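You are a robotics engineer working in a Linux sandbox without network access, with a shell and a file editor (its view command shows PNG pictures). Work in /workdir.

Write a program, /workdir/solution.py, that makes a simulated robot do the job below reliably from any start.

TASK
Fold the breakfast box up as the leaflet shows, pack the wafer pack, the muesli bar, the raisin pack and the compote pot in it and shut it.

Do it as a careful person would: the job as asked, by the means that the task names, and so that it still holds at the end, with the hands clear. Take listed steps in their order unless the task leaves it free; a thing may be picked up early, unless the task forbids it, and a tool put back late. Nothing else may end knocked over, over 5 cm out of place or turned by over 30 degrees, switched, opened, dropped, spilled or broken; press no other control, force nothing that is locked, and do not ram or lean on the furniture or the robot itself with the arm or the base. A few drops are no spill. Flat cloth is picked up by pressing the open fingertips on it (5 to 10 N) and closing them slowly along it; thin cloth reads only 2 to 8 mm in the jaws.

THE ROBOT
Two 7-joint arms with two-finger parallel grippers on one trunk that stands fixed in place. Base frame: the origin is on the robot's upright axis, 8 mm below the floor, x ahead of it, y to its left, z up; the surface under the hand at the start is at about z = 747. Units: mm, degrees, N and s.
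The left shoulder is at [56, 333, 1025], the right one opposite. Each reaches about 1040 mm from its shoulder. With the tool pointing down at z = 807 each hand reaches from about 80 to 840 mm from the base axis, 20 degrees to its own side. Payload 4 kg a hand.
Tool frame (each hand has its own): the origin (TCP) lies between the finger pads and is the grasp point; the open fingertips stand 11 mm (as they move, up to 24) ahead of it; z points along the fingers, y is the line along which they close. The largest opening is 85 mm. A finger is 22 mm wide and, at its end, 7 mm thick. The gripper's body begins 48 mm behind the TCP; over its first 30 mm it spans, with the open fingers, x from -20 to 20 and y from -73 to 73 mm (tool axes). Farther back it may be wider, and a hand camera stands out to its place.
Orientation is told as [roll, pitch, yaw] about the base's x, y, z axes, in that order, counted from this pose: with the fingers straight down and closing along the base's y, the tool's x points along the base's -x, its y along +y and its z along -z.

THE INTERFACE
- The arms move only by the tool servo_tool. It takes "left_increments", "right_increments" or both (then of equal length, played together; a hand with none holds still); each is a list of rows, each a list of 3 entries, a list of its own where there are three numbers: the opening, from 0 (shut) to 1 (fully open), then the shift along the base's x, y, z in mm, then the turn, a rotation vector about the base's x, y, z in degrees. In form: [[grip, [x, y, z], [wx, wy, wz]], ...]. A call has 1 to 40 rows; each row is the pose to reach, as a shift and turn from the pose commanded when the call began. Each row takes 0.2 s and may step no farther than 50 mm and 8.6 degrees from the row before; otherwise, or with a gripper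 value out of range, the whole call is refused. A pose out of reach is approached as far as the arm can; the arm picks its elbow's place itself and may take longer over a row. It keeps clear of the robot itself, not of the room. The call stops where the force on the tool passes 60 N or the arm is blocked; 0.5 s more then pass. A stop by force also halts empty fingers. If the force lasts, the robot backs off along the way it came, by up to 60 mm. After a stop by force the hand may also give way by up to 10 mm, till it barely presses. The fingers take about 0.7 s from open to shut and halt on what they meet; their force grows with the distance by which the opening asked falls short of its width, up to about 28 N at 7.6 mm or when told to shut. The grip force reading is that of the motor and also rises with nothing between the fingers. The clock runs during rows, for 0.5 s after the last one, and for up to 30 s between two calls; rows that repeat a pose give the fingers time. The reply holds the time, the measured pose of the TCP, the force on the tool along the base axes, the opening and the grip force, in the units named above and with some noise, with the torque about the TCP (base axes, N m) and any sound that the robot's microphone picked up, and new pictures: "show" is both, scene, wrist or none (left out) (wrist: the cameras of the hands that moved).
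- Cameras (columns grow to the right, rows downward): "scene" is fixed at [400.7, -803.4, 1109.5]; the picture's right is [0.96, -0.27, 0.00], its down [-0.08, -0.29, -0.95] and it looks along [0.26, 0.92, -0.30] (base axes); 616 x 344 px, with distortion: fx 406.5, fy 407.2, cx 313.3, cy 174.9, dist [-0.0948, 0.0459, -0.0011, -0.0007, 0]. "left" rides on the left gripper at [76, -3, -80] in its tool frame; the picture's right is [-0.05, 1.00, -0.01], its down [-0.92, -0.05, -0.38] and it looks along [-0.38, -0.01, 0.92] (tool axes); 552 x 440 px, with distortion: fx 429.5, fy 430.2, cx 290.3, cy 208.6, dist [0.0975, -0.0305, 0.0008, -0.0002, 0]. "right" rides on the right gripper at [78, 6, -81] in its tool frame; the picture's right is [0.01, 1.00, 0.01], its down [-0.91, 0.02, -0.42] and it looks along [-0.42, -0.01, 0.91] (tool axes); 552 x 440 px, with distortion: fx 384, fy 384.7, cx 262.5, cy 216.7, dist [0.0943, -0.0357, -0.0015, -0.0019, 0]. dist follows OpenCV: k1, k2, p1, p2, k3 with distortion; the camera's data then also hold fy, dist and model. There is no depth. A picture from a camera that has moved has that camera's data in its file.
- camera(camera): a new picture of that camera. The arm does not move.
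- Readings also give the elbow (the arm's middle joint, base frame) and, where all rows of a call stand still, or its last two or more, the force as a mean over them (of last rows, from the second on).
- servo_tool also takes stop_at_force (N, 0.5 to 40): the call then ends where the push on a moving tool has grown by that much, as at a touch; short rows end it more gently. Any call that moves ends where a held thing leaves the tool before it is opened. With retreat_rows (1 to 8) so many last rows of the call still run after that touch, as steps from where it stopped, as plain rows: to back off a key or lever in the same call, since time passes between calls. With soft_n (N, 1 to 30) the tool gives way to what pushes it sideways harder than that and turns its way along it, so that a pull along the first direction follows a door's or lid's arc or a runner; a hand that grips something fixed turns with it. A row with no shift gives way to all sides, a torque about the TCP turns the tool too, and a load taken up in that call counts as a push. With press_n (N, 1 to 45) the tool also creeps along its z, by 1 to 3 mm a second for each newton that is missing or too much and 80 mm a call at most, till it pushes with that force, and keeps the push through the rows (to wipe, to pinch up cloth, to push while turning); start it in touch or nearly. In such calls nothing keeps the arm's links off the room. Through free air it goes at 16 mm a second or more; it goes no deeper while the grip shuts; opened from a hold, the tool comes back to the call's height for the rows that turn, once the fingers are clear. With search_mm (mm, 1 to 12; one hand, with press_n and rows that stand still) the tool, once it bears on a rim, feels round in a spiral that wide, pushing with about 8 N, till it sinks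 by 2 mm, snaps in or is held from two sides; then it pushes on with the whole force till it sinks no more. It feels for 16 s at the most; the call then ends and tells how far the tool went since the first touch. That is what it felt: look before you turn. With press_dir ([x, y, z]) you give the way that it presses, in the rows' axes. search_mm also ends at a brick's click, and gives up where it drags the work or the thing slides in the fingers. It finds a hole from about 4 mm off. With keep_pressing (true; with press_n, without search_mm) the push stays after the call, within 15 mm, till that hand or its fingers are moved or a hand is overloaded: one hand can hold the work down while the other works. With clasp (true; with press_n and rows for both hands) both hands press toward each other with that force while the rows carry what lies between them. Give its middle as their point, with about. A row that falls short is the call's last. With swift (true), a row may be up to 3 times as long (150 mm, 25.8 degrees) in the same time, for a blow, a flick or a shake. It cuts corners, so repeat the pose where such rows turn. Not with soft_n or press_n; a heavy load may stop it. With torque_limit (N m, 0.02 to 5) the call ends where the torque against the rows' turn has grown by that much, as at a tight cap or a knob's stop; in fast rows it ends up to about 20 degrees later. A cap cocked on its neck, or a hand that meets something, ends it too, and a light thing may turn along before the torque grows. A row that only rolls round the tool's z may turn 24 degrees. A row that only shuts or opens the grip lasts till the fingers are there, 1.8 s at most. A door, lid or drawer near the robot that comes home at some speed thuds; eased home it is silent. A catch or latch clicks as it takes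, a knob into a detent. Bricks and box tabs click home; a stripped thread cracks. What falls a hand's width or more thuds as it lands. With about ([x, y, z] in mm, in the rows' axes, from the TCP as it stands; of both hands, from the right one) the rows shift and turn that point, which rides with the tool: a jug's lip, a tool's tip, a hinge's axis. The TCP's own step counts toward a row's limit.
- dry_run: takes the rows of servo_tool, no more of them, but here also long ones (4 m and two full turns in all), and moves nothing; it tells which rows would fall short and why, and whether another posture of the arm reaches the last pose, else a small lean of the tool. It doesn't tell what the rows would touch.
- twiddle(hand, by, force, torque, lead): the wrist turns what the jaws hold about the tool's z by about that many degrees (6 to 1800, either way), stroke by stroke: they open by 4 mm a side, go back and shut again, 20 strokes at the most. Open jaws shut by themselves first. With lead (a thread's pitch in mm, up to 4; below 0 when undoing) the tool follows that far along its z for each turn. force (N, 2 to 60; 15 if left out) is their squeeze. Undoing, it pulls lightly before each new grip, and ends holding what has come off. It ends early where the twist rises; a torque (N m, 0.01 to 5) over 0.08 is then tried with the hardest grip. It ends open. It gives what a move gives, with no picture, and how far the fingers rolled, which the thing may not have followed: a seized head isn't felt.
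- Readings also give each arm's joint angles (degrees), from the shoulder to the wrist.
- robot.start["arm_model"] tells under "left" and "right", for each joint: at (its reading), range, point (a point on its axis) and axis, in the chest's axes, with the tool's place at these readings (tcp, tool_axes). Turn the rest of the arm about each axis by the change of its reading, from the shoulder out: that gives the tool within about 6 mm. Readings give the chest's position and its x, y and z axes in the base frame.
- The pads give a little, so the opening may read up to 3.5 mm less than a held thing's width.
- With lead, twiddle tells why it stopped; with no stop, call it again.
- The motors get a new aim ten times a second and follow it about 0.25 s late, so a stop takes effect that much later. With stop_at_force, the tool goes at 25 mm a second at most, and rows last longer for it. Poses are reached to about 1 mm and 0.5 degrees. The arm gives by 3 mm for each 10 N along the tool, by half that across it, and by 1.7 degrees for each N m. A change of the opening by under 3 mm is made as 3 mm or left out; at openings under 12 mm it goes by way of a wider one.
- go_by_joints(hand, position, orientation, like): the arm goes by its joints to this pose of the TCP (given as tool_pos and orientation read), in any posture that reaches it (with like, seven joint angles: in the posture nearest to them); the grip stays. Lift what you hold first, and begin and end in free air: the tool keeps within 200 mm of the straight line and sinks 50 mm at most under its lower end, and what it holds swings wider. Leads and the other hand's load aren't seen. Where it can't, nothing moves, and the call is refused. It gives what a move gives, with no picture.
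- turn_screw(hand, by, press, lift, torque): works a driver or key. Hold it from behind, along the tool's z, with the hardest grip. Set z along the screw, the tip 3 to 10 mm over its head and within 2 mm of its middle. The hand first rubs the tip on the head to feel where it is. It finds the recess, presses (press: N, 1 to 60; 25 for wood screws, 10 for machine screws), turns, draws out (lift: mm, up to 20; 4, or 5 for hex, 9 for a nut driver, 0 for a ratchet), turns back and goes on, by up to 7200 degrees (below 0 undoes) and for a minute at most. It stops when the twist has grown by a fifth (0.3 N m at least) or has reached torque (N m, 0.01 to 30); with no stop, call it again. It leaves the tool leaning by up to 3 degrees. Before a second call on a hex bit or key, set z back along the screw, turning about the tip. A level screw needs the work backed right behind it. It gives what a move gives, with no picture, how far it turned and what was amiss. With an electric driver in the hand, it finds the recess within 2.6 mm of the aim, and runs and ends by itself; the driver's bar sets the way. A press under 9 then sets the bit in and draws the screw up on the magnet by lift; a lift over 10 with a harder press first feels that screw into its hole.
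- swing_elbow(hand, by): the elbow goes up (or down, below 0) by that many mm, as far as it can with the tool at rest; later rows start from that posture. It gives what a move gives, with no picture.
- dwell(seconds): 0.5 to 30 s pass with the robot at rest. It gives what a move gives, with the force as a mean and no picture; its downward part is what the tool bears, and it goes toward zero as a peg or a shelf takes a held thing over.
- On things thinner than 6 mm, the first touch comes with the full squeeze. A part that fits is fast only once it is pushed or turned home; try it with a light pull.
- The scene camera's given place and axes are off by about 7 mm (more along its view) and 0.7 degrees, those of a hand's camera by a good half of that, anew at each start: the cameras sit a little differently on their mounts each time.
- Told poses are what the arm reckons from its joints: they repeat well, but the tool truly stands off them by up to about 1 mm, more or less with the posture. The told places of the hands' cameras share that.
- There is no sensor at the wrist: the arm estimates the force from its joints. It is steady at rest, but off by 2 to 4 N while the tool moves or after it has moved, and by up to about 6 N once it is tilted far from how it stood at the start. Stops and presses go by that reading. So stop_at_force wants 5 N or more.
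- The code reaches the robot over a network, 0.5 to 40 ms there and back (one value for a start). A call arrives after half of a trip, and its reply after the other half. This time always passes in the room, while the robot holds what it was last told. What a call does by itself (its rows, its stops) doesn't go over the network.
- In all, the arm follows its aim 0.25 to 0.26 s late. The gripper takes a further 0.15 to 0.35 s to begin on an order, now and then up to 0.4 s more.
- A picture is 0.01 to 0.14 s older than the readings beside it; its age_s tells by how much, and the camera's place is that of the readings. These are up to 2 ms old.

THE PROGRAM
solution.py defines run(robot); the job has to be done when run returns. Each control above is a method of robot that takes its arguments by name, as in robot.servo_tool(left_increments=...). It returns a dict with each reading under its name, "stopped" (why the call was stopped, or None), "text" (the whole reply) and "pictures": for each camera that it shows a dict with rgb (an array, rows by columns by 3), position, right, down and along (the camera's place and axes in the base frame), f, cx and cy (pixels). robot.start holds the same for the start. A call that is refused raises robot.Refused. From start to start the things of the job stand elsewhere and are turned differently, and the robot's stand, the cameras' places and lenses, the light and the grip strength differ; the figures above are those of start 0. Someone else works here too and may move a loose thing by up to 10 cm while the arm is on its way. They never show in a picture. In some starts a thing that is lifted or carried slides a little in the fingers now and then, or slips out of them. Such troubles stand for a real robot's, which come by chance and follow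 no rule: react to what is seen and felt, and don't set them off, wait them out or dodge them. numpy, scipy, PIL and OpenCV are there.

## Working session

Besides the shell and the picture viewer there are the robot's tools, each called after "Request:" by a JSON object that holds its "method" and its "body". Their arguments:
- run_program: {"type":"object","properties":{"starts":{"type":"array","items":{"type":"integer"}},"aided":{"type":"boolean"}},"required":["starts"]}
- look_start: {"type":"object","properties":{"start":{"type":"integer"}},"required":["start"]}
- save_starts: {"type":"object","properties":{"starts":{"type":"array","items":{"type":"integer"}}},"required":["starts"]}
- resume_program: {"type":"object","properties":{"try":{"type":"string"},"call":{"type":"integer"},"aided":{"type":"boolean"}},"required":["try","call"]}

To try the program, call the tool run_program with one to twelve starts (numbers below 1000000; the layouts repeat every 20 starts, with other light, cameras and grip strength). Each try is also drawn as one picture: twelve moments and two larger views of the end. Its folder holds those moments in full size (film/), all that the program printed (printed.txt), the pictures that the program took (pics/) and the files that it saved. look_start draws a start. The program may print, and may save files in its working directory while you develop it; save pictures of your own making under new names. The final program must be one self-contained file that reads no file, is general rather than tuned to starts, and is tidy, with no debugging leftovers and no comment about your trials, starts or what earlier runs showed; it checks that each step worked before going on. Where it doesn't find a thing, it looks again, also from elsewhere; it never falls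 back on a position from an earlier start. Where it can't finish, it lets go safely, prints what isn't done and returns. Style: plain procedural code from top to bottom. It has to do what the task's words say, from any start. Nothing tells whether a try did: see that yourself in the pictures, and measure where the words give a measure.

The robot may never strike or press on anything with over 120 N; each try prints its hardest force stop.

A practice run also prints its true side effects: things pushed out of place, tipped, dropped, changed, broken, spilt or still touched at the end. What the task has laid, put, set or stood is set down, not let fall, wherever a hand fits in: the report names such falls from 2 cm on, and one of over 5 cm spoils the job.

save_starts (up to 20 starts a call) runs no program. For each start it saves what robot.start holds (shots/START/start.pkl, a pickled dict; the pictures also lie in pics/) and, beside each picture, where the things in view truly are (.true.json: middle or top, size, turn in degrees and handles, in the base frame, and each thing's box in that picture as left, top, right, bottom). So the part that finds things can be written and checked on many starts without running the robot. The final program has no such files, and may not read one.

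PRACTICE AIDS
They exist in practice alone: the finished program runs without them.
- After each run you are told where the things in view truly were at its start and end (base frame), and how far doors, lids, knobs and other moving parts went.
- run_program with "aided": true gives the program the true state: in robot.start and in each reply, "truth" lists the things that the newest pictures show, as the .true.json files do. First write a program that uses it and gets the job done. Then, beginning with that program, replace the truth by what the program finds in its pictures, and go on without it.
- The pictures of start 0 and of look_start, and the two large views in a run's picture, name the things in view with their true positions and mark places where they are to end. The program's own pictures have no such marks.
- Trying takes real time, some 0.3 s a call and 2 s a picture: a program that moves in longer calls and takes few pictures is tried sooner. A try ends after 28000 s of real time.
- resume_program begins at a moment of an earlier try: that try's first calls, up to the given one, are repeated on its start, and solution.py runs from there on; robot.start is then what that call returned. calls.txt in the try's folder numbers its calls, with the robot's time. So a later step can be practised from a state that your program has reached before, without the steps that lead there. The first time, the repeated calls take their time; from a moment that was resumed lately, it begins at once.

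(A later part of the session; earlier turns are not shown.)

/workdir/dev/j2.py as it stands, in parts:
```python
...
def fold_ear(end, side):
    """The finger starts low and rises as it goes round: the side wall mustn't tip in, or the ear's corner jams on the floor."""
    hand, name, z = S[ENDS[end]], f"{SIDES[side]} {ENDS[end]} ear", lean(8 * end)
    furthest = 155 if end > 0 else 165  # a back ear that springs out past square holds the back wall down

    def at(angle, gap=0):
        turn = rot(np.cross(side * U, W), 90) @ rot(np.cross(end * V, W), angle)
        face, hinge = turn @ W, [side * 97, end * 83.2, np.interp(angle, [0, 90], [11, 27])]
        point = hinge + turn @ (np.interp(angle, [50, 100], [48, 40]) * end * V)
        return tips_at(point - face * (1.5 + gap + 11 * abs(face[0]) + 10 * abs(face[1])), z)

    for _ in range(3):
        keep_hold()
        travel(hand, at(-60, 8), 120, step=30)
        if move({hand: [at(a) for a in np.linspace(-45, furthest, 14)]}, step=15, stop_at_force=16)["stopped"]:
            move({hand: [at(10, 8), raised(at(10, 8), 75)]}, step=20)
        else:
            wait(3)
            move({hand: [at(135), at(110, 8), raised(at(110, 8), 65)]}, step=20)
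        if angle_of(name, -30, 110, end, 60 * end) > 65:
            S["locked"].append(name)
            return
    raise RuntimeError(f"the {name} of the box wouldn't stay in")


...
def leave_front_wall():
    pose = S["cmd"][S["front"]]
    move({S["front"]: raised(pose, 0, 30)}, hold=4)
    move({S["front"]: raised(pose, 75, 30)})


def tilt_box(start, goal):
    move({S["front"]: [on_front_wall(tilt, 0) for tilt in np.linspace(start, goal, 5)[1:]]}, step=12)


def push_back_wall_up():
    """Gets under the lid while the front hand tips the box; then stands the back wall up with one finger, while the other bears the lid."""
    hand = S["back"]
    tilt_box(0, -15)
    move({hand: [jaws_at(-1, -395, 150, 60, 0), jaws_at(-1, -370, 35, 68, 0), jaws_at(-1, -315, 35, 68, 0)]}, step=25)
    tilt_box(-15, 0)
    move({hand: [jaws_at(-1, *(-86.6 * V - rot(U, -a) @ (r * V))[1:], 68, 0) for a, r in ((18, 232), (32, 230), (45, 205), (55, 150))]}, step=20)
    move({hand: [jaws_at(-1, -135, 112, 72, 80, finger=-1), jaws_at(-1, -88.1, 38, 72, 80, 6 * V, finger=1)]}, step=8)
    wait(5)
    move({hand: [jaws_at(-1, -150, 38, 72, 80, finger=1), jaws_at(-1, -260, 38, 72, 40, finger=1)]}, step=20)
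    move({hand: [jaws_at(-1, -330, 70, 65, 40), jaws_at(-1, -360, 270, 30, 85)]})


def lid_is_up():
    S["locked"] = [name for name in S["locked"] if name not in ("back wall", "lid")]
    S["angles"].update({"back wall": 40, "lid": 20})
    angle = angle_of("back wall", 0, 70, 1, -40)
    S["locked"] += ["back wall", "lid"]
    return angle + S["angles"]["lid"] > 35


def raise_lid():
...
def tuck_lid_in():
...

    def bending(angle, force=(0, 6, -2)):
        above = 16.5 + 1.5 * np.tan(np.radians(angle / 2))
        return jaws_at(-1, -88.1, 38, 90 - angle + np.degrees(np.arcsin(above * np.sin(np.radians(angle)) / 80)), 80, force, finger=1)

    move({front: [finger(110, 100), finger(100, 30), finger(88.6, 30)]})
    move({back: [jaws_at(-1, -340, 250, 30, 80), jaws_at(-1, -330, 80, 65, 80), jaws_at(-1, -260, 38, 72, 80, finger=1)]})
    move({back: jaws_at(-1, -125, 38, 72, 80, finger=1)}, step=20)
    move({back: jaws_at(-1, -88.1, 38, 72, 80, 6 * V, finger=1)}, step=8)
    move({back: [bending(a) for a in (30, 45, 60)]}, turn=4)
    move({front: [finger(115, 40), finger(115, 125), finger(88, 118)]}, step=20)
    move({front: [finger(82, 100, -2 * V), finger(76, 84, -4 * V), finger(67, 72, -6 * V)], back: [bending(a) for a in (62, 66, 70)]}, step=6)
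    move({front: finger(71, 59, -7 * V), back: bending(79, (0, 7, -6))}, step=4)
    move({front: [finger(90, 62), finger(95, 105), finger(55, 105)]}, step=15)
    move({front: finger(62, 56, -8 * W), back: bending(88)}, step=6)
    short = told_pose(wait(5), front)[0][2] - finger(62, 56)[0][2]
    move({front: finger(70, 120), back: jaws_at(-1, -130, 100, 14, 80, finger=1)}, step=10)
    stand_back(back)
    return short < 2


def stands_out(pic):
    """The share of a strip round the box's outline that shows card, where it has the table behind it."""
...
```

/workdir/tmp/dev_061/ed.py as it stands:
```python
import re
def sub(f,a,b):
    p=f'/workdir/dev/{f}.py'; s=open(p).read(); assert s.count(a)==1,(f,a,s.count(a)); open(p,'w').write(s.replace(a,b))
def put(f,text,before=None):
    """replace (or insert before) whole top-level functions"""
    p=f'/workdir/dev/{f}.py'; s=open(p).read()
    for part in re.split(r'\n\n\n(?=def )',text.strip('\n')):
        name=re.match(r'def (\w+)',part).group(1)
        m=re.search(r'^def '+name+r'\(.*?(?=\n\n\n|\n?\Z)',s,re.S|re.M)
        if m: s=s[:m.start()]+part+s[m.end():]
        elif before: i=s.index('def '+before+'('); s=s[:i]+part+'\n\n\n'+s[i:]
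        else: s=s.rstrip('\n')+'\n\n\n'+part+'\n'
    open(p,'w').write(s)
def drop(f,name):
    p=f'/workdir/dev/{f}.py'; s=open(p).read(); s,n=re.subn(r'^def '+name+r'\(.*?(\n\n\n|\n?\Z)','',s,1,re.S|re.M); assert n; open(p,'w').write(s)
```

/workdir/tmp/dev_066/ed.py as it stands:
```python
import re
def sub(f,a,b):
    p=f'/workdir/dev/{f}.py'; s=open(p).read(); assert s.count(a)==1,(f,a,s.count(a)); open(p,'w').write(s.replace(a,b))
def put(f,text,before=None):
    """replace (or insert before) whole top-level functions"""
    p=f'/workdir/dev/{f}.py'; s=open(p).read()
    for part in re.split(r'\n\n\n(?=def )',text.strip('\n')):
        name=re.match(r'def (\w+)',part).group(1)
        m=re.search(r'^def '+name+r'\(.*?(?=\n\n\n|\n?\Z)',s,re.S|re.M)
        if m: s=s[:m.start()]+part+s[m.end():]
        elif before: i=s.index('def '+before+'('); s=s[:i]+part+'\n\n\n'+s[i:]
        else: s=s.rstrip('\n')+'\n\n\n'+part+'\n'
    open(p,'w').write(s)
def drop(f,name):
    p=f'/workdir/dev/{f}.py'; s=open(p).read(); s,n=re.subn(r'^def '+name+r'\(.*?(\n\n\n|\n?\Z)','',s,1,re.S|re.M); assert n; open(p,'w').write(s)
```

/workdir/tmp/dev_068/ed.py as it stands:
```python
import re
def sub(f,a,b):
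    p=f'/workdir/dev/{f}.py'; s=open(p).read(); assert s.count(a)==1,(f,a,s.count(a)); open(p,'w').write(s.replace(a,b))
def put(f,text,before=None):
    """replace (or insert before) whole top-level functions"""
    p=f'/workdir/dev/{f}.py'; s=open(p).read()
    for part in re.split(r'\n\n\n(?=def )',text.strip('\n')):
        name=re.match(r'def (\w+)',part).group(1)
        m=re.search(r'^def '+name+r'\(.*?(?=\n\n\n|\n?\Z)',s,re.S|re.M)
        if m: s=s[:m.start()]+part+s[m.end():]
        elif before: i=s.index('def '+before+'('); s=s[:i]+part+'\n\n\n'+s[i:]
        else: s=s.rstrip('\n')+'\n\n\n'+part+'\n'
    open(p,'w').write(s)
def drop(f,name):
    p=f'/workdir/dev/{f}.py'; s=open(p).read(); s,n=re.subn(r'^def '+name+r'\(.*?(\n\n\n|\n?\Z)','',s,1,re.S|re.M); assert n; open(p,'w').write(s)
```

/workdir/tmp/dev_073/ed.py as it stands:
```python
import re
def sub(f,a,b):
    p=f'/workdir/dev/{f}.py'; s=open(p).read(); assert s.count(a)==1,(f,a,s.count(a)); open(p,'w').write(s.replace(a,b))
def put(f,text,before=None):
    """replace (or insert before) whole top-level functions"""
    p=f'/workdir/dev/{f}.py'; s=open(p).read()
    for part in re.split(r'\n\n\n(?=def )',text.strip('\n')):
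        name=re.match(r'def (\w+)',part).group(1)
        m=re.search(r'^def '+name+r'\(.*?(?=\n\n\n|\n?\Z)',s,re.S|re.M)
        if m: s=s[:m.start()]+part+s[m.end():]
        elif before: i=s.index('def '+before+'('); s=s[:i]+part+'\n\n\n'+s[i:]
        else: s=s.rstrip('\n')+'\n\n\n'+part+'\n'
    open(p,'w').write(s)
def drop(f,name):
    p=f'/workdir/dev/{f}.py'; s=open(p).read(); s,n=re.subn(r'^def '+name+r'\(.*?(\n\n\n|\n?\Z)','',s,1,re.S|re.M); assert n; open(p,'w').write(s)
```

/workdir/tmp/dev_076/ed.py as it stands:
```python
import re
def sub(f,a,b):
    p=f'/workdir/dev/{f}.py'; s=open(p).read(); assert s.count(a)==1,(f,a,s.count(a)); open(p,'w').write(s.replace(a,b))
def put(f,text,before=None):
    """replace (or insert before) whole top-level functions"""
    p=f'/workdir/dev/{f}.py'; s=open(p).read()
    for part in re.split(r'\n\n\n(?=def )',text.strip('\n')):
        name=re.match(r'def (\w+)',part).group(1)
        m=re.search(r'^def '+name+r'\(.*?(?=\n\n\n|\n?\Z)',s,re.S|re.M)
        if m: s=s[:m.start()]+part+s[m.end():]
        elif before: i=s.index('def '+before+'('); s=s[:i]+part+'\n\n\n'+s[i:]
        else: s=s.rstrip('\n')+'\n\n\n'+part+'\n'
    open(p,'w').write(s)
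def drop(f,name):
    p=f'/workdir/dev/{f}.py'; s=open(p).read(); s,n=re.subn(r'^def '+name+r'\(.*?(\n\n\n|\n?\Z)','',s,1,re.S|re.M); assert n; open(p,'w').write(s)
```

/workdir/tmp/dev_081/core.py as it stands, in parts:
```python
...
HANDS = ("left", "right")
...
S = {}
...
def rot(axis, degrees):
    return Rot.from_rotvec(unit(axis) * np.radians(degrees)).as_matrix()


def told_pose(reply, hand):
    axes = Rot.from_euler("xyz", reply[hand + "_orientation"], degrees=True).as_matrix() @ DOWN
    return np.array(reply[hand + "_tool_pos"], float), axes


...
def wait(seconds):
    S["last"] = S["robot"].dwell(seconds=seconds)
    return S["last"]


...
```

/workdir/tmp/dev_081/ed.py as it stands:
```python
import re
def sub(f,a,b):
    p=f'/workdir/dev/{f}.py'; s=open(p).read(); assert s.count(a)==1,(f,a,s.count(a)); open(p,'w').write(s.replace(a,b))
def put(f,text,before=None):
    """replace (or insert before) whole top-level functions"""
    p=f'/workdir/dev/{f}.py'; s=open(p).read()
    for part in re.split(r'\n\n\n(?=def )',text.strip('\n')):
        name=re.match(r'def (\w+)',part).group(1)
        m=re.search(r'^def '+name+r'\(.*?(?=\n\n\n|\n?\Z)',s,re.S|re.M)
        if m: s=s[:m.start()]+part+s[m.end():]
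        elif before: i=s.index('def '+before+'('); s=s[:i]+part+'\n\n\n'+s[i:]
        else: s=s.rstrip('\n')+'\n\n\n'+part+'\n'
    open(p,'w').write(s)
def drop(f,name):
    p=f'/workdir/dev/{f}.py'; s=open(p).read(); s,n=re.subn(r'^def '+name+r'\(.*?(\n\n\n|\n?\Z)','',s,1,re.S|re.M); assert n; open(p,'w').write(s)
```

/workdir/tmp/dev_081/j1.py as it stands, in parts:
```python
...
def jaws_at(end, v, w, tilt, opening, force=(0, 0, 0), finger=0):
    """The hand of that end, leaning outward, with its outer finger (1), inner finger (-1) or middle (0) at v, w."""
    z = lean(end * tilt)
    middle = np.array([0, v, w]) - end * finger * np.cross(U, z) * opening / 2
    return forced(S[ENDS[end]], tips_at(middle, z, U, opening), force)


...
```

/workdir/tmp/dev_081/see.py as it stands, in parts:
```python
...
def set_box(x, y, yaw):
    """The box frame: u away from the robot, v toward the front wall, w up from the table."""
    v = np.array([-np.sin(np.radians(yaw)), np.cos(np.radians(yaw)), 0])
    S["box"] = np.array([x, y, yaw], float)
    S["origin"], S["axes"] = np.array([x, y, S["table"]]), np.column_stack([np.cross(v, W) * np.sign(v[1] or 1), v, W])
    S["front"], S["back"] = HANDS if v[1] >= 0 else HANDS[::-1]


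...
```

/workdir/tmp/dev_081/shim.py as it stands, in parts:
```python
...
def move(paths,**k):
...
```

Request:
{"method": "run_program", "body": {"starts": [323,229,223,232], "aided": true}}

```text
start 323: the program ran to its end; ended at 760 s after 409 calls; force stops 0; side effects: none; picture: runs/086_start323/film.png
truly, at the start (base frame, mm): breakfast box middle [610.0, 12.0, 738.0], turned 175.0 degrees; wafer pack middle [527.0, 334.0, 747.0], turned 56.0 degrees; breakfast box inside top [610.0, 10.0, 739.0], turned 175.0 degrees; muesli bar middle [707.0, 378.0, 746.0], turned -127.0 degrees; raisin pack middle [609.0, -487.0, 746.0], turned 120.0 degrees; compote pot middle [736.0, -391.0, 749.0], turned 65.0 degrees; breakfast box right front ear middle [498.0, 135.0, 738.0], turned to -0.0 degrees (shut 90.0, open 0.0); breakfast box inner wall middle [626.0, 183.0, 738.0], turned to -0.0 degrees (shut 90.0, open 0.0); breakfast box wall top middle [623.0, 154.0, 738.0], turned to -0.0 degrees (shut 90.0, open 0.0); breakfast box front wall middle [621.0, 124.0, 738.0], turned to -0.0 degrees (shut 90.0, open 0.0); breakfast box right side middle [487.0, 23.0, 738.0], turned to 0.0 degrees (shut 90.0, open 0.0); breakfast box right lid wing middle [477.0, -201.0, 738.0], turned to 0.0 degrees (shut 90.0, open 0.0); breakfast box lid middle [589.0, -209.0, 738.0], turned to 0.0 degrees (shut 90.0, open 0.0); breakfast box right back ear middle [477.0, -89.0, 738.0], turned to 0.0 degrees (shut 90.0, open 0.0); breakfast box back wall middle [599.0, -101.0, 738.0], turned to -0.0 degrees (shut 90.0, open 0.0); breakfast box lid flap middle [579.0, -312.0, 738.0], turned to 0.0 degrees (shut 90.0, open 0.0)
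truly, at the end (base frame, mm): breakfast box middle [537.0, 90.0, 738.0], turned -179.0 degrees; wafer pack middle [526.0, 486.0, 747.0], turned 0.0 degrees; breakfast box inside top [537.0, 88.0, 739.0], turned -179.0 degrees; muesli bar middle [692.0, 482.0, 746.0], turned -180.0 degrees; raisin pack middle [609.0, -487.0, 746.0], turned 120.0 degrees; compote pot middle [736.0, -391.0, 749.0], turned 65.0 degrees; breakfast box wall top middle [535.0, 173.0, 791.0], turned to 89.6 degrees (shut 90.0, open 0.0); breakfast box left side middle [634.0, 92.0, 765.0], turned to 90.0 degrees (shut 90.0, open 0.0); breakfast box inner wall middle [535.0, 169.0, 765.0], turned to 89.6 degrees (shut 90.0, open 0.0); breakfast box front wall middle [535.0, 177.0, 765.0], turned to 89.5 degrees (shut 90.0, open 0.0); breakfast box left back ear middle [606.0, 7.0, 764.0], turned to 87.6 degrees (shut 90.0, open 0.0); breakfast box left lid wing middle [631.0, -88.0, 839.0], turned to 97.0 degrees (shut 90.0, open 0.0); breakfast box right side middle [440.0, 88.0, 765.0], turned to 89.7 degrees (shut 90.0, open 0.0); breakfast box lid middle [541.0, -101.0, 822.0], turned to 12.3 degrees (shut 90.0, open 0.0); breakfast box right back ear middle [472.0, 4.0, 765.0], turned to 87.6 degrees (shut 90.0, open 0.0); breakfast box back wall middle [540.0, -20.0, 752.0], turned to 31.2 degrees (shut 90.0, open 0.0)
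truly, parts that move: breakfast box right front ear turns from 90 (shut) to 0 (open) degrees: -0 at the start, -30 to 146.8 on the way, 89.6 at the end; breakfast box inner wall turns from 90 (shut) to 0 (open) degrees: -0 at the start, -0 to 108.8 on the way, 89.6 at the end; breakfast box wall top turns from 90 (shut) to 0 (open) degrees: -0 at the start, -0.1 to 105.7 on the way, 89.6 at the end; breakfast box front wall turns from 90 (shut) to 0 (open) degrees: -0 at the start, -0 to 91 on the way, 89.5 at the end; breakfast box right side turns from 90 (shut) to 0 (open) degrees: 0 at the start, 0 to 147.4 on the way, 89.7 at the end; breakfast box right lid wing turns from 90 (shut) to 0 (open) degrees: 0 at the start, 0 to 164.8 on the way, 95.4 at the end; breakfast box lid turns from 90 (shut) to 0 (open) degrees: 0 at the start, -1.1 to 36.2 on the way, 12.3 at the end; breakfast box right back ear turns from 90 (shut) to 0 (open) degrees: 0 at the start, -29.9 to 155.7 on the way, 87.6 at the end

start 229: the program ran to its end; ended at 684 s after 361 calls; force stops 0; side effects: none; picture: runs/086_start229/film.png
truly, at the start (base frame, mm): breakfast box middle [581.0, -32.0, 734.0], turned 171.0 degrees; wafer pack middle [525.0, -425.0, 744.0], turned 8.0 degrees; breakfast box inside top [580.0, -33.0, 735.0], turned 171.0 degrees; muesli bar middle [376.0, 203.0, 741.0], turned 89.0 degrees; raisin pack middle [657.0, 442.0, 743.0], turned 28.0 degrees; compote pot middle [362.0, -101.0, 743.0], turned 54.0 degrees; breakfast box lid middle [547.0, -250.0, 734.0], turned to 0.0 degrees (shut 90.0, open 0.0); breakfast box right lid wing middle [436.0, -237.0, 734.0], turned to 0.0 degrees (shut 90.0, open 0.0); breakfast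 box back wall middle [564.0, -144.0, 734.0], turned to -0.0 degrees (shut 90.0, open 0.0); breakfast box right back ear middle [442.0, -124.0, 734.0], turned to 0.0 degrees (shut 90.0, open 0.0); breakfast box lid flap middle [532.0, -353.0, 734.0], turned to 0.0 degrees (shut 90.0, open 0.0); breakfast box right front ear middle [476.0, 98.0, 734.0], turned to -0.0 degrees (shut 90.0, open 0.0); breakfast box left lid wing middle [658.0, -271.0, 734.0], turned to 0.0 degrees (shut 90.0, open 0.0); breakfast box left back ear middle [685.0, -161.0, 734.0], turned to 0.0 degrees (shut 90.0, open 0.0); breakfast box right side middle [459.0, -13.0, 734.0], turned to 0.0 degrees (shut 90.0, open 0.0); breakfast box inner wall middle [607.0, 139.0, 734.0], turned to -0.0 degrees (shut 90.0, open 0.0)
truly, at the end (base frame, mm): breakfast box middle [481.0, 92.0, 734.0], turned 180.0 degrees; wafer pack middle [520.0, -456.0, 744.0], turned 0.0 degrees; breakfast box inside top [481.0, 90.0, 735.0], turned 180.0 degrees; muesli bar middle [368.0, 475.0, 741.0], turned 0.0 degrees; raisin pack middle [657.0, 442.0, 743.0], turned 28.0 degrees; compote pot middle [399.0, -444.0, 743.0], turned 54.0 degrees; breakfast box wall top middle [481.0, 175.0, 787.0], turned to 90.3 degrees (shut 90.0, open 0.0); breakfast box inner wall middle [481.0, 171.0, 761.0], turned to 89.0 degrees (shut 90.0, open 0.0); breakfast box front wall middle [481.0, 179.0, 761.0], turned to 89.5 degrees (shut 90.0, open 0.0); breakfast box left side middle [577.0, 91.0, 761.0], turned to 90.5 degrees (shut 90.0, open 0.0); breakfast box right side middle [384.0, 92.0, 761.0], turned to 90.4 degrees (shut 90.0, open 0.0); breakfast box left back ear middle [547.0, 7.0, 760.0], turned to 88.1 degrees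 (shut 90.0, open 0.0); breakfast box right back ear middle [413.0, 8.0, 760.0], turned to 87.9 degrees (shut 90.0, open 0.0); breakfast box back wall middle [480.0, -18.0, 748.0], turned to 30.7 degrees (shut 90.0, open 0.0); short divider middle [603.0, -609.0, 757.0], turned -24.0 degrees; breakfast box left lid wing middle [569.0, -100.0, 826.0], turned to 98.3 degrees (shut 90.0, open 0.0)
truly, parts that move: breakfast box lid turns from 90 (shut) to 0 (open) degrees: 0 at the start, -1 to 20.7 on the way, 3.6 at the end; breakfast box right lid wing turns from 90 (shut) to 0 (open) degrees: 0 at the start, 0 to 165.5 on the way, 95.9 at the end; breakfast box back wall turns from 90 (shut) to 0 (open) degrees: -0 at the start, -2.2 to 90.5 on the way, 30.7 at the end; breakfast box right back ear turns from 90 (shut) to 0 (open) degrees: 0 at the start, -37 to 155.7 on the way, 87.9 at the end; breakfast box lid flap turns from 90 (shut) to 0 (open) degrees: 0 at the start, 0 to 101 on the way, 51.6 at the end; breakfast box right front ear turns from 90 (shut) to 0 (open) degrees: -0 at the start, -37.1 to 147.4 on the way, 89.6 at the end; breakfast box left lid wing turns from 90 (shut) to 0 (open) degrees: 0 at the start, 0 to 169.6 on the way, 98.3 at the end; breakfast box left back ear turns from 90 (shut) to 0 (open) degrees: 0 at the start, -38.3 to 156.9 on the way, 88.1 at the end

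start 223: the program ran to its end; ended at 631 s after 320 calls; force stops 0; side effects: none; picture: runs/086_start223/film.png
truly, at the start (base frame, mm): breakfast box middle [610.0, 12.0, 738.0], turned 175.0 degrees; wafer pack middle [527.0, 334.0, 747.0], turned 56.0 degrees; breakfast box inside top [610.0, 10.0, 739.0], turned 175.0 degrees; muesli bar middle [707.0, 378.0, 746.0], turned -127.0 degrees; raisin pack middle [609.0, -487.0, 746.0], turned 120.0 degrees; compote pot middle [736.0, -391.0, 749.0], turned 65.0 degrees; breakfast box right front ear middle [498.0, 135.0, 738.0], turned to -0.0 degrees (shut 90.0, open 0.0); breakfast box wall top middle [623.0, 154.0, 738.0], turned to -0.0 degrees (shut 90.0, open 0.0); breakfast box front wall middle [621.0, 124.0, 738.0], turned to -0.0 degrees (shut 90.0, open 0.0); breakfast box inner wall middle [626.0, 183.0, 738.0], turned to -0.0 degrees (shut 90.0, open 0.0); breakfast box right lid wing middle [477.0, -201.0, 738.0], turned to 0.0 degrees (shut 90.0, open 0.0); breakfast box right side middle [487.0, 23.0, 738.0], turned to 0.0 degrees (shut 90.0, open 0.0); breakfast box lid middle [589.0, -209.0, 738.0], turned to 0.0 degrees (shut 90.0, open 0.0); breakfast box right back ear middle [477.0, -89.0, 738.0], turned to 0.0 degrees (shut 90.0, open 0.0); breakfast box back wall middle [599.0, -101.0, 738.0], turned to -0.0 degrees (shut 90.0, open 0.0); breakfast box lid flap middle [579.0, -312.0, 738.0], turned to 0.0 degrees (shut 90.0, open 0.0)
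truly, at the end (base frame, mm): breakfast box middle [533.0, 98.0, 738.0], turned -179.0 degrees; wafer pack middle [525.0, 487.0, 747.0], turned 0.0 degrees; breakfast box inside top [533.0, 96.0, 739.0], turned -179.0 degrees; muesli bar middle [702.0, 476.0, 746.0], turned -180.0 degrees; compote pot middle [736.0, -391.0, 749.0], turned 65.0 degrees; breakfast box wall top middle [531.0, 181.0, 791.0], turned to 86.2 degrees (shut 90.0, open 0.0); breakfast box left front ear middle [599.0, 182.0, 765.0], turned to 89.6 degrees (shut 90.0, open 0.0); breakfast box inner wall middle [531.0, 177.0, 765.0], turned to 93.0 degrees (shut 90.0, open 0.0); breakfast box front wall middle [531.0, 185.0, 765.0], turned to 89.5 degrees (shut 90.0, open 0.0); breakfast box left side middle [629.0, 99.0, 765.0], turned to 89.3 degrees (shut 90.0, open 0.0); breakfast box right side middle [436.0, 96.0, 765.0], turned to 89.4 degrees (shut 90.0, open 0.0); breakfast box left back ear middle [601.0, 15.0, 765.0], turned to 88.5 degrees (shut 90.0, open 0.0); breakfast box left lid wing middle [624.0, -82.0, 838.0], turned to 98.4 degrees (shut 90.0, open 0.0); breakfast box right back ear middle [466.0, 13.0, 765.0], turned to 88.7 degrees (shut 90.0, open 0.0); breakfast box back wall middle [534.0, -12.0, 752.0], turned to 31.6 degrees (shut 90.0, open 0.0); breakfast box lid middle [535.0, -94.0, 821.0], turned to 10.7 degrees (shut 90.0, open 0.0)
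truly, parts that move: breakfast box right front ear turns from 90 (shut) to 0 (open) degrees: -0 at the start, -33.9 to 145.4 on the way, 89.6 at the end; breakfast box wall top turns from 90 (shut) to 0 (open) degrees: -0 at the start, -0.1 to 101.9 on the way, 86.2 at the end; breakfast box front wall turns from 90 (shut) to 0 (open) degrees: -0 at the start, -0 to 90.8 on the way, 89.5 at the end; breakfast box inner wall turns from 90 (shut) to 0 (open) degrees: -0 at the start, -0 to 109 on the way, 93 at the end; breakfast box right lid wing turns from 90 (shut) to 0 (open) degrees: 0 at the start, 0 to 163.5 on the way, 94.6 at the end; breakfast box right side turns from 90 (shut) to 0 (open) degrees: 0 at the start, 0 to 148.3 on the way, 89.4 at the end; breakfast box lid turns from 90 (shut) to 0 (open) degrees: 0 at the start, -1 to 35.1 on the way, 10.7 at the end; breakfast box right back ear turns from 90 (shut) to 0 (open) degrees: 0 at the start, -33.8 to 155.7 on the way, 88.7 at the end

start 232: the program ran to its end; ended at 609 s after 315 calls; force stops 0; side effects: none; picture: runs/086_start232/film.png
truly, at the start (base frame, mm): breakfast box middle [499.0, 10.0, 745.0], turned 148.0 degrees; wafer pack middle [441.0, 233.0, 755.0], turned 24.0 degrees; breakfast box inside top [498.0, 9.0, 746.0], turned 148.0 degrees; muesli bar middle [475.0, -463.0, 752.0], turned -77.0 degrees; raisin pack middle [720.0, 238.0, 754.0], turned 65.0 degrees; compote pot middle [324.0, -443.0, 754.0], turned 43.0 degrees; breakfast box right front ear middle [455.0, 171.0, 745.0], turned to -0.0 degrees (shut 90.0, open 0.0); breakfast box wall top middle [576.0, 131.0, 745.0], turned to -0.0 degrees (shut 90.0, open 0.0); breakfast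 box inner wall middle [591.0, 156.0, 745.0], turned to -0.0 degrees (shut 90.0, open 0.0); breakfast box left lid wing middle [474.0, -240.0, 745.0], turned to 0.0 degrees (shut 90.0, open 0.0); breakfast box front wall middle [560.0, 106.0, 745.0], turned to -0.0 degrees (shut 90.0, open 0.0); breakfast box leaflet middle [785.0, -264.0, 876.0], turned -88.0 degrees; breakfast box left back ear middle [543.0, -151.0, 745.0], turned to 0.0 degrees (shut 90.0, open 0.0); breakfast box right side middle [395.0, 76.0, 745.0], turned to 0.0 degrees (shut 90.0, open 0.0); breakfast box lid middle [381.0, -177.0, 745.0], turned to 0.0 degrees (shut 90.0, open 0.0); breakfast box left front ear middle [663.0, 40.0, 745.0], turned to -0.0 degrees (shut 90.0, open 0.0)
truly, at the end (base frame, mm): breakfast box middle [448.0, 102.0, 745.0], turned -179.0 degrees; wafer pack middle [441.0, 487.0, 755.0], turned 0.0 degrees; breakfast box inside top [448.0, 100.0, 746.0], turned -179.0 degrees; muesli bar middle [475.0, -463.0, 752.0], turned -77.0 degrees; raisin pack middle [720.0, 238.0, 754.0], turned 65.0 degrees; compote pot middle [324.0, -443.0, 754.0], turned 43.0 degrees; breakfast box wall top middle [447.0, 185.0, 798.0], turned to 87.1 degrees (shut 90.0, open 0.0); breakfast box inner wall middle [447.0, 182.0, 772.0], turned to 92.2 degrees (shut 90.0, open 0.0); breakfast box front wall middle [447.0, 189.0, 771.0], turned to 89.5 degrees (shut 90.0, open 0.0); breakfast box left front ear middle [514.0, 186.0, 771.0], turned to 89.6 degrees (shut 90.0, open 0.0); breakfast box left side middle [545.0, 103.0, 771.0], turned to 89.4 degrees (shut 90.0, open 0.0); breakfast box right side middle [351.0, 101.0, 771.0], turned to 89.6 degrees (shut 90.0, open 0.0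); breakfast box left back ear middle [517.0, 19.0, 771.0], turned to 88.6 degrees (shut 90.0, open 0.0); breakfast box right back ear middle [382.0, 17.0, 771.0], turned to 89.0 degrees (shut 90.0, open 0.0); breakfast box left lid wing middle [540.0, -76.0, 846.0], turned to 98.0 degrees (shut 90.0, open 0.0); breakfast box back wall middle [449.0, -8.0, 758.0], turned to 30.8 degrees (shut 90.0, open 0.0)
truly, parts that move: breakfast box right front ear turns from 90 (shut) to 0 (open) degrees: -0 at the start, -37 to 144.2 on the way, 89.6 at the end; breakfast box wall top turns from 90 (shut) to 0 (open) degrees: -0 at the start, -0.1 to 103.4 on the way, 87.1 at the end; breakfast box inner wall turns from 90 (shut) to 0 (open) degrees: -0 at the start, -0 to 108.7 on the way, 92.2 at the end; breakfast box left lid wing turns from 90 (shut) to 0 (open) degrees: 0 at the start, 0 to 169.5 on the way, 98 at the end; breakfast box front wall turns from 90 (shut) to 0 (open) degrees: -0 at the start, -0 to 91.1 on the way, 89.5 at the end; breakfast box left back ear turns from 90 (shut) to 0 (open) degrees: 0 at the start, -29.4 to 157.7 on the way, 88.6 at the end; breakfast box right side turns from 90 (shut) to 0 (open) degrees: 0 at the start, 0 to 149.1 on the way, 89.6 at the end; breakfast box lid turns from 90 (shut) to 0 (open) degrees: 0 at the start, -1.1 to 37.3 on the way, 11.5 at the end
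```

```bash
cd /workdir && ./R 086; python3 - <<'E'
import glob,re
for f in sorted(glob.glob('runs/086*/log.txt')):
    L=open(f).read().split('\n')
    print(f[5:17],[l.split('back wall ')[1].replace(' true ','/') for l in L if l.startswith('a ') and 'back wall' in l],' '.join(x for l in L for x in re.findall(r'(?:Lid|Bw|[LR]be)=\d+',l)), sorted(set(x for l in L for x in re.findall(r'tilt\d+',l))))
E
grep "^==" runs/086_start323/log.txt; ./F fit_box
```

```text
086_start223 fold_wings_and_flap c320 t=631  picks2 finds0 minq0.79 A 85,82,90,88,85,80,44,40,50,98,96,29 shutq
086_start229 fold_wings_and_flap c361 t=684  picks3 finds0 minq0.65 A 86,86,87,87,85,81,44,35,49,97,97,24 shutq
086_start232 fold_wings_and_flap c315 t=609  picks1 finds0 minq0.88 A 86,86,91,92,85,81,44,41,50,101,97,30 shutq
    !! slide_blank:17 right hand out of reach, (row 1: joint 4 at its end ; short by 32.0 mm and 1.0 degrees)
    !! slide_blank:19 right hand out of reach, (row 1: joint 4 at its end ; short by 4.0 mm and 1.0 degrees)
086_start323 fold_wings_and_flap c409 t=760  picks2 finds1 minq0.79 A 85,83,90,90,86,80,44,39,49,97,96,29 shutq
086_start223 ['40/0.1', '29/32.6'] Lbe=90 Rbe=90 Lid=15 Bw=33 Lid=8 ['tilt31', 'tilt40', 'tilt41']
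086_start229 ['35/0.0', '24/30.7'] Lbe=89 Rbe=89 Lid=7 Bw=33 Lid=2 Bw=31 ['tilt35']
086_start232 ['41/0.1', '30/30.0'] Lbe=90 Rbe=90 Lid=18 Bw=32 Lid=10 Bw=30 ['tilt30', 'tilt41']
086_start323 ['39/-0.1', '29/31.0'] Lbe=89 Rbe=89 Lid=17 Bw=33 Lid=10 Bw=31 Lid=12 ['tilt31', 'tilt42']
== survey c36 t=84
== make_room c214 t=341
== slide_blank c224 t=361
== fold_sides_and_ears c303 t=535
== fold_front_wall c340 t=612
== raise_lid c357 t=651
== fold_wings_and_flap c409 t=760
def fit_box(pics, cameras=(), searches=(14, 6, 3), height=False):
    """Fits the box's place and its loose creases to its outline; also the mounts of these cameras and the table's height if asked.
    Gives the share of the outline that was found where it should be, or 0 if too little of it is in view."""
    loose = [name for name, angle in S["angles"].items() if abs(angle) > 3 and name not in S["locked"]]
    expected = np.r_[S["box"], S["table"], [S["angles"][name] for name in loose], np.zeros(6 * len(cameras))]
    stiff = np.r_[0.1, 0.1, 0.3, 0.1, [0.3] * len(loose), [0.6, 0.6, 0.6, 0.3, 0.3, 0.3] * len(cameras)]
    x = np.concatenate([expected[:4 + len(loose)], *[S["fix"][c] for c in cameras]])

    def misses(x):
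        S["table"] = x[3] if height else expected[3]
        set_box(*x[:3])
        S["angles"].update(zip(loose, x[4:]))
        S["fix"].update(zip(cameras, x[4 + len(loose):].reshape(-1, 6).copy()))
        corners = box_corners()
        return np.concatenate([((project(corrected(p), m[0] @ corners) - m[1]) * m[2]).sum(1) for p, m in zip(pics, matches)])

    for search in searches:
        matches = [outline_matches(corrected(p), search) for p in pics]
        if sum(len(m[0]) for m in matches) < 25:
            return 0.0
        for _ in range(4):
            slopes = np.column_stack([misses(x + 0.01 * e) for e in np.eye(len(x))])
            off = misses(x)
            weight = 1 / np.sqrt(1 + (off / (search / 5)) ** 2)
            slopes = np.vstack([(slopes - off[:, None]) / 0.01 * weight[:, None], np.diag(stiff)])
            x = x - np.linalg.lstsq(slopes, np.r_[off * weight, stiff * (x - expected)], rcond=None)[0]
        off = misses(x)
    doubt = np.sqrt(np.diag(np.linalg.inv(slopes.T @ slopes))[:3]) * [1, 1, 2.5]
    return (doubt.max() < 1 or bool(cameras)) * (np.abs(off) < 1.5).sum() / sum(m[3] for m in matches)
```

```bash
cd /workdir && sed -n '/== survey/,/== make_room/p' runs/086_start323/log.txt | grep -v "^m squeeze" | cut -c1-150 | head -70; ./F squeeze grips grip_force still_there pick_up
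```

```text
== survey c36 t=84
m pass_over:9<pick_up:6 c37 t=87 l[-113.2, 312.6, 86.9] F[0, 0, 1] o85.2 g0
f pick_up:8<park:3 c38 wafer  q=1.20 [526, 334, 56, 96, 43] uv[-114.4, 313.4] err [-1.0, 0.4] w-1.7
m pick_up:17<park:3 c39 t=89 l[-114.5, 314.1, 37.7] F[1, 0, 1] o61.1 g0
m pick_up:18<park:3 c40 t=91 l[-115.3, 314.2, 9.6] F[0, -1, 1] o61.1 g0
m pick_up:21<park:3 c70 t=128 l[-114.4, 314.2, 18.6] F[1, 0, -4] o44.3 g1
m pass_over:9<set_down:4 c77 t=138 l[-129.4, 464.9, 38.5] F[2, 0, 1] o44.3 g1
m set_down:7<park:12 c84 t=146 l[-129.1, 464.8, 6.1] F[1, 0, 3] o44.3 g2
m release:2<put_by:6 c85 t=147 l[-129.1, 464.7, 6.3] F[2, 0, 0] o53.3 g0
m release:4<put_by:6 c86 t=149 l[-129.1, 464.7, 77.4] F[1, -2, 0] o53.3 g0
m stand_back:3<park:14 c87 t=151 l[-195.6, 458.6, 289.7] F[3, 0, -1] o85.2 g0
m pass_over:9<pick_up:6 c88 t=154 l[61.5, 373.6, 88.5] F[1, 0, 0] o85.2 g0
f pick_up:8<park:3 c89 muesli q=1.16 [705, 377, 233, 102, 31] uv[59.8, 373.3] err [-1.8, -0.8] w0.2
m pick_up:17<park:3 c90 t=156 l[59.3, 373.8, 36.4] F[0, -2, 0] o47.1 g0
m pick_up:18<park:3 c91 t=158 l[59.2, 374.5, 8.3] F[1, -1, 2] o47.1 g0
m release:2<pick_up:24 c138 t=238 l[59.2, 374.1, 6.8] F[1, -1, 1] o35.3 g0
m release:4<pick_up:24 c139 t=239 l[59.7, 374.0, 76.8] F[1, -1, -2] o35.3 g0
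m stand_back:3<find_food:2 c140 t=243 l[-194.9, 458.7, 289.5] F[2, -1, 0] o85.2 g0 r[-101.7, -510.3, 288.5] F[2, 1, 1] o85.2 g0
m close_up:5<find_food:7 c141 t=245 l[-8.5, 351.2, 271.6] F[1, -1, 1] o85.2 g0
m close_up:5<find_food:7 c143 t=247 l[-15.9, 297.5, 259.2] F[0, -1, 2] o85.2 g0
m stand_back:3<close_up:7 c145 t=250 l[-194.9, 458.5, 289.5] F[1, 0, 1] o85.2 g0
m stand_back:3<look_round:3 c146 t=251 l[-194.9, 458.5, 289.4] F[1, 0, 1] o85.2 g0 r[-101.5, -509.7, 288.9] F[2, 1, -1] o85.2 g0
m look_round:5<find_food:12 c147 t=253 l[-66.5, 489.8, 398.6] F[-1, 0, 0] o85.2 g0 r[-19.9, -511.8, 407.7] F[0, 3, -1] o85.2 g0
m look_round:5<find_food:12 c150 t=255 l[-32.7, 198.2, 451.3] F[-1, -2, 1] o85.2 g0 r[-50.1, -219.1, 435.1] F[0, 2, 2] o85.2 g0
m look_round:5<find_food:12 c153 t=257 l[-34.2, 199.2, 435.2] F[1, -1, 0] o85.2 g0 r[-46.8, -219.9, 454.0] F[0, 1, 1] o85.2 g0
m stand_back:3<look_round:7 c156 t=260 l[-194.8, 459.2, 289.2] F[2, 0, 0] o85.2 g0 r[-101.3, -509.6, 289.1] F[1, 1, 2] o85.2 g0
f spot_food:2<find_food:12 c156 muesli q=0.73 [657, 300, 232, 101, 31] uv[19.1, 291.8] err [-0.2, -0.0] w-0.2
m pass_over:9<pick_up:6 c157 t=265 l[19.1, 291.9, 88.4] F[2, 2, -1] o85.2 g0
f pick_up:8<park:3 c158 muesli q=1.17 [655, 300, 233, 102, 31] uv[17.1, 291.6] err [-2.2, -0.0] w0.2
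m pick_up:17<park:3 c159 t=266 l[16.8, 292.2, 36.4] F[0, -1, 1] o46.8 g0
m pick_up:18<park:3 c160 t=268 l[16.7, 292.4, 7.8] F[1, 0, 2] o46.8 g0
m pick_up:21<park:3 c196 t=316 l[16.6, 292.7, 18.7] F[0, 2, -2] o30.7 g1
m pass_over:9<set_down:4 c203 t=326 l[35.7, 477.3, 38.2] F[2, 0, -1] o30.7 g1
m set_down:7<park:12 c210 t=334 l[37.0, 477.3, 5.9] F[2, 0, 3] o30.7 g2
m release:2<put_by:6 c211 t=336 l[36.3, 477.3, 6.1] F[1, 0, 0] o40.0 g0
m release:4<put_by:6 c212 t=338 l[36.2, 476.9, 76.7] F[0, 0, -2] o40.0 g0
m stand_back:3<park:14 c213 t=340 l[-195.3, 458.9, 289.3] F[2, 1, 0] o85.2 g0
== make_room c214 t=341
def squeeze(hand, name):
    """Shuts the jaws on a food. A soft pack is only just held: they shut bit by bit, and open in between, as they make no change under 3 mm."""
    tcp, axes, _ = S["cmd"][hand]
    width = np.ptp(food_corners(name, S["food"][name]) @ axes[:, 1])
    if name == POT:
        move({hand: (tcp, axes, width - 6)}, hold=4)
        return grips(hand)
    for opening in np.arange(width + 1.8, width - 5, -0.35):
        move({hand: (tcp, axes, opening + 4.5)}, hold=4)
        reply = move({hand: (tcp, axes, opening)}, hold=4, carrying=True)
        if reply[hand + "_grip_force"] > 0.1 and grip_force(hand) > 0.8:
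            return S["last"][hand + "_opening"] < opening + 3
    return False

def grips(hand):
    return grip_force(hand) > 0.25

def grip_force(hand):
    return np.mean([wait(0.5)[hand + "_grip_force"] for _ in range(6)])

def still_there(hand, name):
    """Whether the hand's camera finds an edge of the gripped pack's near end where it should be."""
    pic, corners = take(hand), food_corners(name, S["food"][name])
    out = unit(S["cmd"][hand][1][:, 0] * [1, 1, 0])
    for face in corners[:4], corners[4:]:
        line = np.linspace(*face[np.argsort(face @ out)[2:]], 24)[2:-2]
        edges = np.array([contrast(pic, project(pic, line + k * out), np.array([0, 1])) for k in np.arange(-8, 8, 0.25)])
        if np.percentile(cv2.dilate(edges, np.ones((5, 1))), 15, axis=1).max() > 0.055:
            return True
    return False

def pick_up(name, for_box):
    """Takes the food and lifts it a little. Gives the hand and the pose that it took it in, or None if no grasp fits."""
    for attempt in range(10):
        hand, pose = choose_grasp(name, for_box)
        if hand is None:
            return None
        pass_over(hand, raised(pose, 70, 85.0))
        before = S["food"][name]
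        place, fit = fit_food([take(hand)], name, before, 30)
        if fit < 0.6:
            find_food(name)
            continue
        S["food"][name] = place
        turn = 0 if name == POT else (place[2] - before[2] + 90) % 180 - 90
        if np.linalg.norm(place[:2] - before[:2]) > 6 or abs(turn) > 5:
            continue
        pose = moved_with(pose, before, place, turn)
        move({hand: raised(pose, 28)}, step=15)
        move({hand: pose}, step=5, stop_at_force=6)
        if S["cmd"][hand][0][2] - pose[0][2] < 5 and squeeze(hand, name) and (name == POT or attempt > 2 or still_there(hand, name)):
            pose = S["cmd"][hand]
            if not move({hand: raised(pose, 12)}, step=6, carrying=True)["stopped"] and grips(hand):
                S["held"] = hand
                return hand, pose
        release(hand)
        find_food(name)
    raise RuntimeError(f"the {name} couldn't be picked up")
```

```bash
cd /workdir && python3 - <<'E'
import sys; sys.path.insert(0,'/workdir/dev')
from ed import *
sub('j2',"155 if end > 0 else 165","155 if end > 0 else 167")
put('j2','''
def bending(angle, force=(0, 6, -2)):
    """The back hand with one finger behind the upright back wall and the other behind the lid, which it bends over by that angle."""
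    above = 16.5 + 1.5 * np.tan(np.radians(angle / 2))
    return jaws_at(-1, -88.1, 38, 90 - angle + np.degrees(np.arcsin(above * np.sin(np.radians(angle)) / 80)), 80, force, finger=1)


def push_back_wall_up():
    """Gets under the lid while the front hand tips the box; then stands the back wall up with one finger, while the other bears the lid."""
    hand, far = S["back"], 187 if "flap" in S["locked"] else 232
    tilt_box(0, -15)
    move({hand: [jaws_at(-1, -395, 150, 60, 0), jaws_at(-1, -370, 35, 68, 0), jaws_at(-1, -83 - far, 35, 68, 0)]}, step=25)
    tilt_box(-15, 0)
    arc = (18, far), (32, far - 2), (45, far - 27), (55, 150)
    move({hand: [jaws_at(-1, *(-86.6 * V - rot(U, -a) @ (r * V))[1:], 68, 0) for a, r in arc]}, step=20)
    move({hand: [jaws_at(-1, v, w, 72, 80, n * V, finger=1) for v, w, n in ((-160, 24, 0), (-128, 24, 0), (-88.1, 38, 6))]}, step=8)
    move({hand: bending(42)}, turn=4)
    wait(5)
    move({hand: [jaws_at(-1, -150, 38, 72, 80, finger=1), jaws_at(-1, -260, 38, 72, 40, finger=1)]}, step=20)
    move({hand: [jaws_at(-1, -330, 70, 65, 40), jaws_at(-1, -360, 270, 30, 85)]})
''',before='push_back_wall_up')
sub('j2','''    def bending(angle, force=(0, 6, -2)):
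        above = 16.5 + 1.5 * np.tan(np.radians(angle / 2))
        return jaws_at(-1, -88.1, 38, 90 - angle + np.degrees(np.arcsin(above * np.sin(np.radians(angle)) / 80)), 80, force, finger=1)

''','')
E
cat > dev/x1.py <<'E'
def trial():
    hand=S['back']
    for h in HANDS:
        S['cmd'][h]=(*told_pose(S['last'],h),0.0)
    set_box(535.3,93.5,0.3)
    for v, w, n in ((-160, 24, 0),(-144,24,0), (-128, 24, 0), (-115,28.5,2),(-102,33,4),(-88.1, 38, 6)):
        move({hand: jaws_at(-1, v, w, 72, 80, n * V, finger=1)}, step=8)
    move({hand: bending(42)}, turn=4)
    wait(5)
    move({hand: [jaws_at(-1, -150, 38, 72, 80, finger=1), jaws_at(-1, -260, 38, 72, 40, finger=1)]}, step=20)
    move({hand: [jaws_at(-1, -330, 70, 65, 40), jaws_at(-1, -360, 270, 30, 85)]})
    leave_front_wall()
    print(lid_is_up(),S['angles']['back wall'],S['angles']['lid'])
STEPS=[(trial,'')]
E
./M -r 083_start323 fold_front_wall -e x1 -w trial
```

```text
try 083_start323 call 268
```

Request:
{"method": "resume_program", "body": {"try": "082_start323", "call": 278, "aided": true}}

```text
start 323: the program ran to its end; ended at 545 s after 37 calls; force stops 0; side effects: none; picture: runs/087_start323/film.png
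truly, at the start (base frame, mm): breakfast box middle [610.0, 12.0, 738.0], turned 175.0 degrees; wafer pack middle [527.0, 334.0, 747.0], turned 56.0 degrees; breakfast box inside top [610.0, 10.0, 739.0], turned 175.0 degrees; muesli bar middle [707.0, 378.0, 746.0], turned -127.0 degrees; raisin pack middle [609.0, -487.0, 746.0], turned 120.0 degrees; compote pot middle [736.0, -391.0, 749.0], turned 65.0 degrees; breakfast box right front ear middle [498.0, 135.0, 738.0], turned to -0.0 degrees (shut 90.0, open 0.0); breakfast box inner wall middle [626.0, 183.0, 738.0], turned to -0.0 degrees (shut 90.0, open 0.0); breakfast box wall top middle [623.0, 154.0, 738.0], turned to -0.0 degrees (shut 90.0, open 0.0); breakfast box front wall middle [621.0, 124.0, 738.0], turned to -0.0 degrees (shut 90.0, open 0.0); breakfast box right side middle [487.0, 23.0, 738.0], turned to 0.0 degrees (shut 90.0, open 0.0); breakfast box right lid wing middle [477.0, -201.0, 738.0], turned to 0.0 degrees (shut 90.0, open 0.0); breakfast box lid middle [589.0, -209.0, 738.0], turned to 0.0 degrees (shut 90.0, open 0.0); breakfast box right back ear middle [477.0, -89.0, 738.0], turned to 0.0 degrees (shut 90.0, open 0.0); breakfast box back wall middle [599.0, -101.0, 738.0], turned to -0.0 degrees (shut 90.0, open 0.0); breakfast box lid flap middle [579.0, -312.0, 738.0], turned to 0.0 degrees (shut 90.0, open 0.0)
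truly, at the end (base frame, mm): breakfast box middle [537.0, 92.0, 738.0], turned -180.0 degrees; wafer pack middle [526.0, 486.0, 747.0], turned 0.0 degrees; breakfast box inside top [537.0, 91.0, 739.0], turned -180.0 degrees; muesli bar middle [703.0, 480.0, 746.0], turned 180.0 degrees; breakfast box lid flap middle [537.0, -23.0, 962.0], turned to -1.2 degrees (shut 90.0, open 0.0); breakfast box left lid wing middle [650.0, -26.0, 862.0], turned to 0.0 degrees (shut 90.0, open 0.0); breakfast box lid middle [537.0, -27.0, 858.0], turned to 45.6 degrees (shut 90.0, open 0.0); breakfast box wall top middle [536.0, 176.0, 791.0], turned to 88.6 degrees (shut 90.0, open 0.0); breakfast box left front ear middle [604.0, 176.0, 765.0], turned to 89.6 degrees (shut 90.0, open 0.0); breakfast box left side middle [633.0, 93.0, 765.0], turned to 89.1 degrees (shut 90.0, open 0.0); breakfast box inner wall middle [536.0, 172.0, 765.0], turned to 90.7 degrees (shut 90.0, open 0.0); breakfast box front wall middle [536.0, 179.0, 765.0], turned to 89.5 degrees (shut 90.0, open 0.0); breakfast box left back ear middle [605.0, 8.0, 765.0], turned to 86.2 degrees (shut 90.0, open 0.0); breakfast box right lid wing middle [425.0, -27.0, 862.0], turned to 0.0 degrees (shut 90.0, open 0.0); breakfast box right side middle [440.0, 92.0, 765.0], turned to 89.5 degrees (shut 90.0, open 0.0); breakfast box back wall middle [537.0, -12.0, 757.0], turned to 46.9 degrees (shut 90.0, open 0.0)
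truly, parts that move: breakfast box right front ear turns from 90 (shut) to 0 (open) degrees: -0 at the start, -0 to 89.6 on the way, 89.6 at the end; breakfast box inner wall turns from 90 (shut) to 0 (open) degrees: -0 at the start, -0 to 91.7 on the way, 90.7 at the end; breakfast box wall top turns from 90 (shut) to 0 (open) degrees: -0 at the start, -0 to 88.9 on the way, 88.6 at the end; breakfast box front wall turns from 90 (shut) to 0 (open) degrees: -0 at the start, -0 to 90.3 on the way, 89.5 at the end; breakfast box right side turns from 90 (shut) to 0 (open) degrees: 0 at the start, 0 to 90.2 on the way, 89.5 at the end; breakfast box right lid wing turns from 90 (shut) to 0 (open) degrees: 0 at the start, 0 to 0 on the way, 0 at the end; breakfast box lid turns from 90 (shut) to 0 (open) degrees: 0 at the start, 0 to 90.6 on the way, 45.6 at the end; breakfast box right back ear turns from 90 (shut) to 0 (open) degrees: 0 at the start, 0 to 90 on the way, 86.5 at the end
True 51.32450172897613 35.50290912628352
```

```bash
cd /workdir && cut -c1-170 runs/087_start323/log.txt
```

```text
m trial:6 c269 t=518 r[0.1, -147.9, 62.9] F[-2, -4, 2] o80.3 g1 Rs=90 Ls=90 Rfe=90 Rbe=84 Lbe=82 Fw=90 Top=89 In=92 Bw=15 Lid=79 box[0.7, -0.5, -0.1] -0.3
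m trial:6 c272 t=519 r[0.1, -132.4, 62.1] F[0, -4, 0] o80.3 g0 Bw=16 Lid=87 box[0.7, -0.5, -0.1] -0.3
m trial:6 c275 t=520 r[1.0, -119.7, 61.9] F[-1, -10, 2] o81.2 g2 Bw=18 Lid=90 box[1.7, 3.5, -0.1] 0.7
m trial:6 c278 t=522 r[0.2, -103.9, 67.5] F[-1, -7, 1] o82.2 g2 Rbe=87 Bw=51 Lid=64 box[0.7, 1.5, -0.1] -0.3
m trial:6 c281 t=523 r[-0.8, -89.9, 71.8] F[0, -7, 2] o80.9 g2 Bw=66 Lid=52 box[0.7, 1.5, -0.1] -0.3
m trial:6 c284 t=524 r[-1.2, -73.6, 78.2] F[0, -7, 0] o80.3 g2 Rbe=90 Bw=89 Lid=38 box[0.7, 1.5, -0.1] -0.3
m trial:7 c287 t=525 r[-1.2, -64.1, 73.7] F[2, -8, 4] o80.9 g3 Bw=90 Fl=-7 box[0.7, 1.5, -0.1] -0.3
m trial:9 c291 t=534 r[0.4, -253.4, 57.3] F[-1, -2, 1] o39.7 g0 Rbe=87 Lbe=86 Bw=47 Lid=46 Fl=-1 box[0.7, -1.5, -0.1] -0.3
m trial:10 c294 t=538 r[0.5, -360.2, 269.9] F[0, -2, 1] o85.2 g0 box[0.7, -1.5, -0.1] -0.3
m leave_front_wall:2<trial:11 c297 t=540 l[-0.2, 82.4, 37.1] F[1, 2, -1] o29.4 g0 box[1.7, -1.5, -0.1] -0.3
m leave_front_wall:3<trial:11 c300 t=542 l[-0.4, 82.2, 111.2] F[2, 0, -1] o29.4 g0 box[1.7, -1.5, -0.1] -0.3
m look_at_box:18<lid_is_up:3 c303 t=544 l[68.2, 40.8, 279.1] F[1, -1, -1] o85.2 g0
b look_at_box:20<lid_is_up:3 c304 q=0.82 [535.7, 93.1, 0.5] Lfe=90 box[1.3, -1.1, -0.1] -0.5
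a lid_is_up:3<trial:12 c304 back wall 51 true 46.9
== trial c305 t=545
```

```bash
cd /workdir && python3 - <<'E'
import sys; sys.path.insert(0,'/workdir/dev')
from ed import *
sub('j2','return angle + S["angles"]["lid"] > 35','return angle > 15 and angle + S["angles"]["lid"] > 35')
E
cat > dev/x1.py <<'E'
def trial():
    for h in HANDS:
        S['cmd'][h]=(*told_pose(S['last'],h),85.0)
    set_box(535.3,93.5,0.3)
    up=lid_is_up()
    print(up,S['angles']['back wall'],S['angles']['lid'])
    if not up:
        raise_lid()
    print(S['angles']['back wall'],S['angles']['lid'])
STEPS=[(trial,''),(pack_food,''),(shut_lid,'')]
E
./M -r 083_start323 fold_wings_and_flap -e x1 -w push_back
```

```text
try 083_start323 call 332
```

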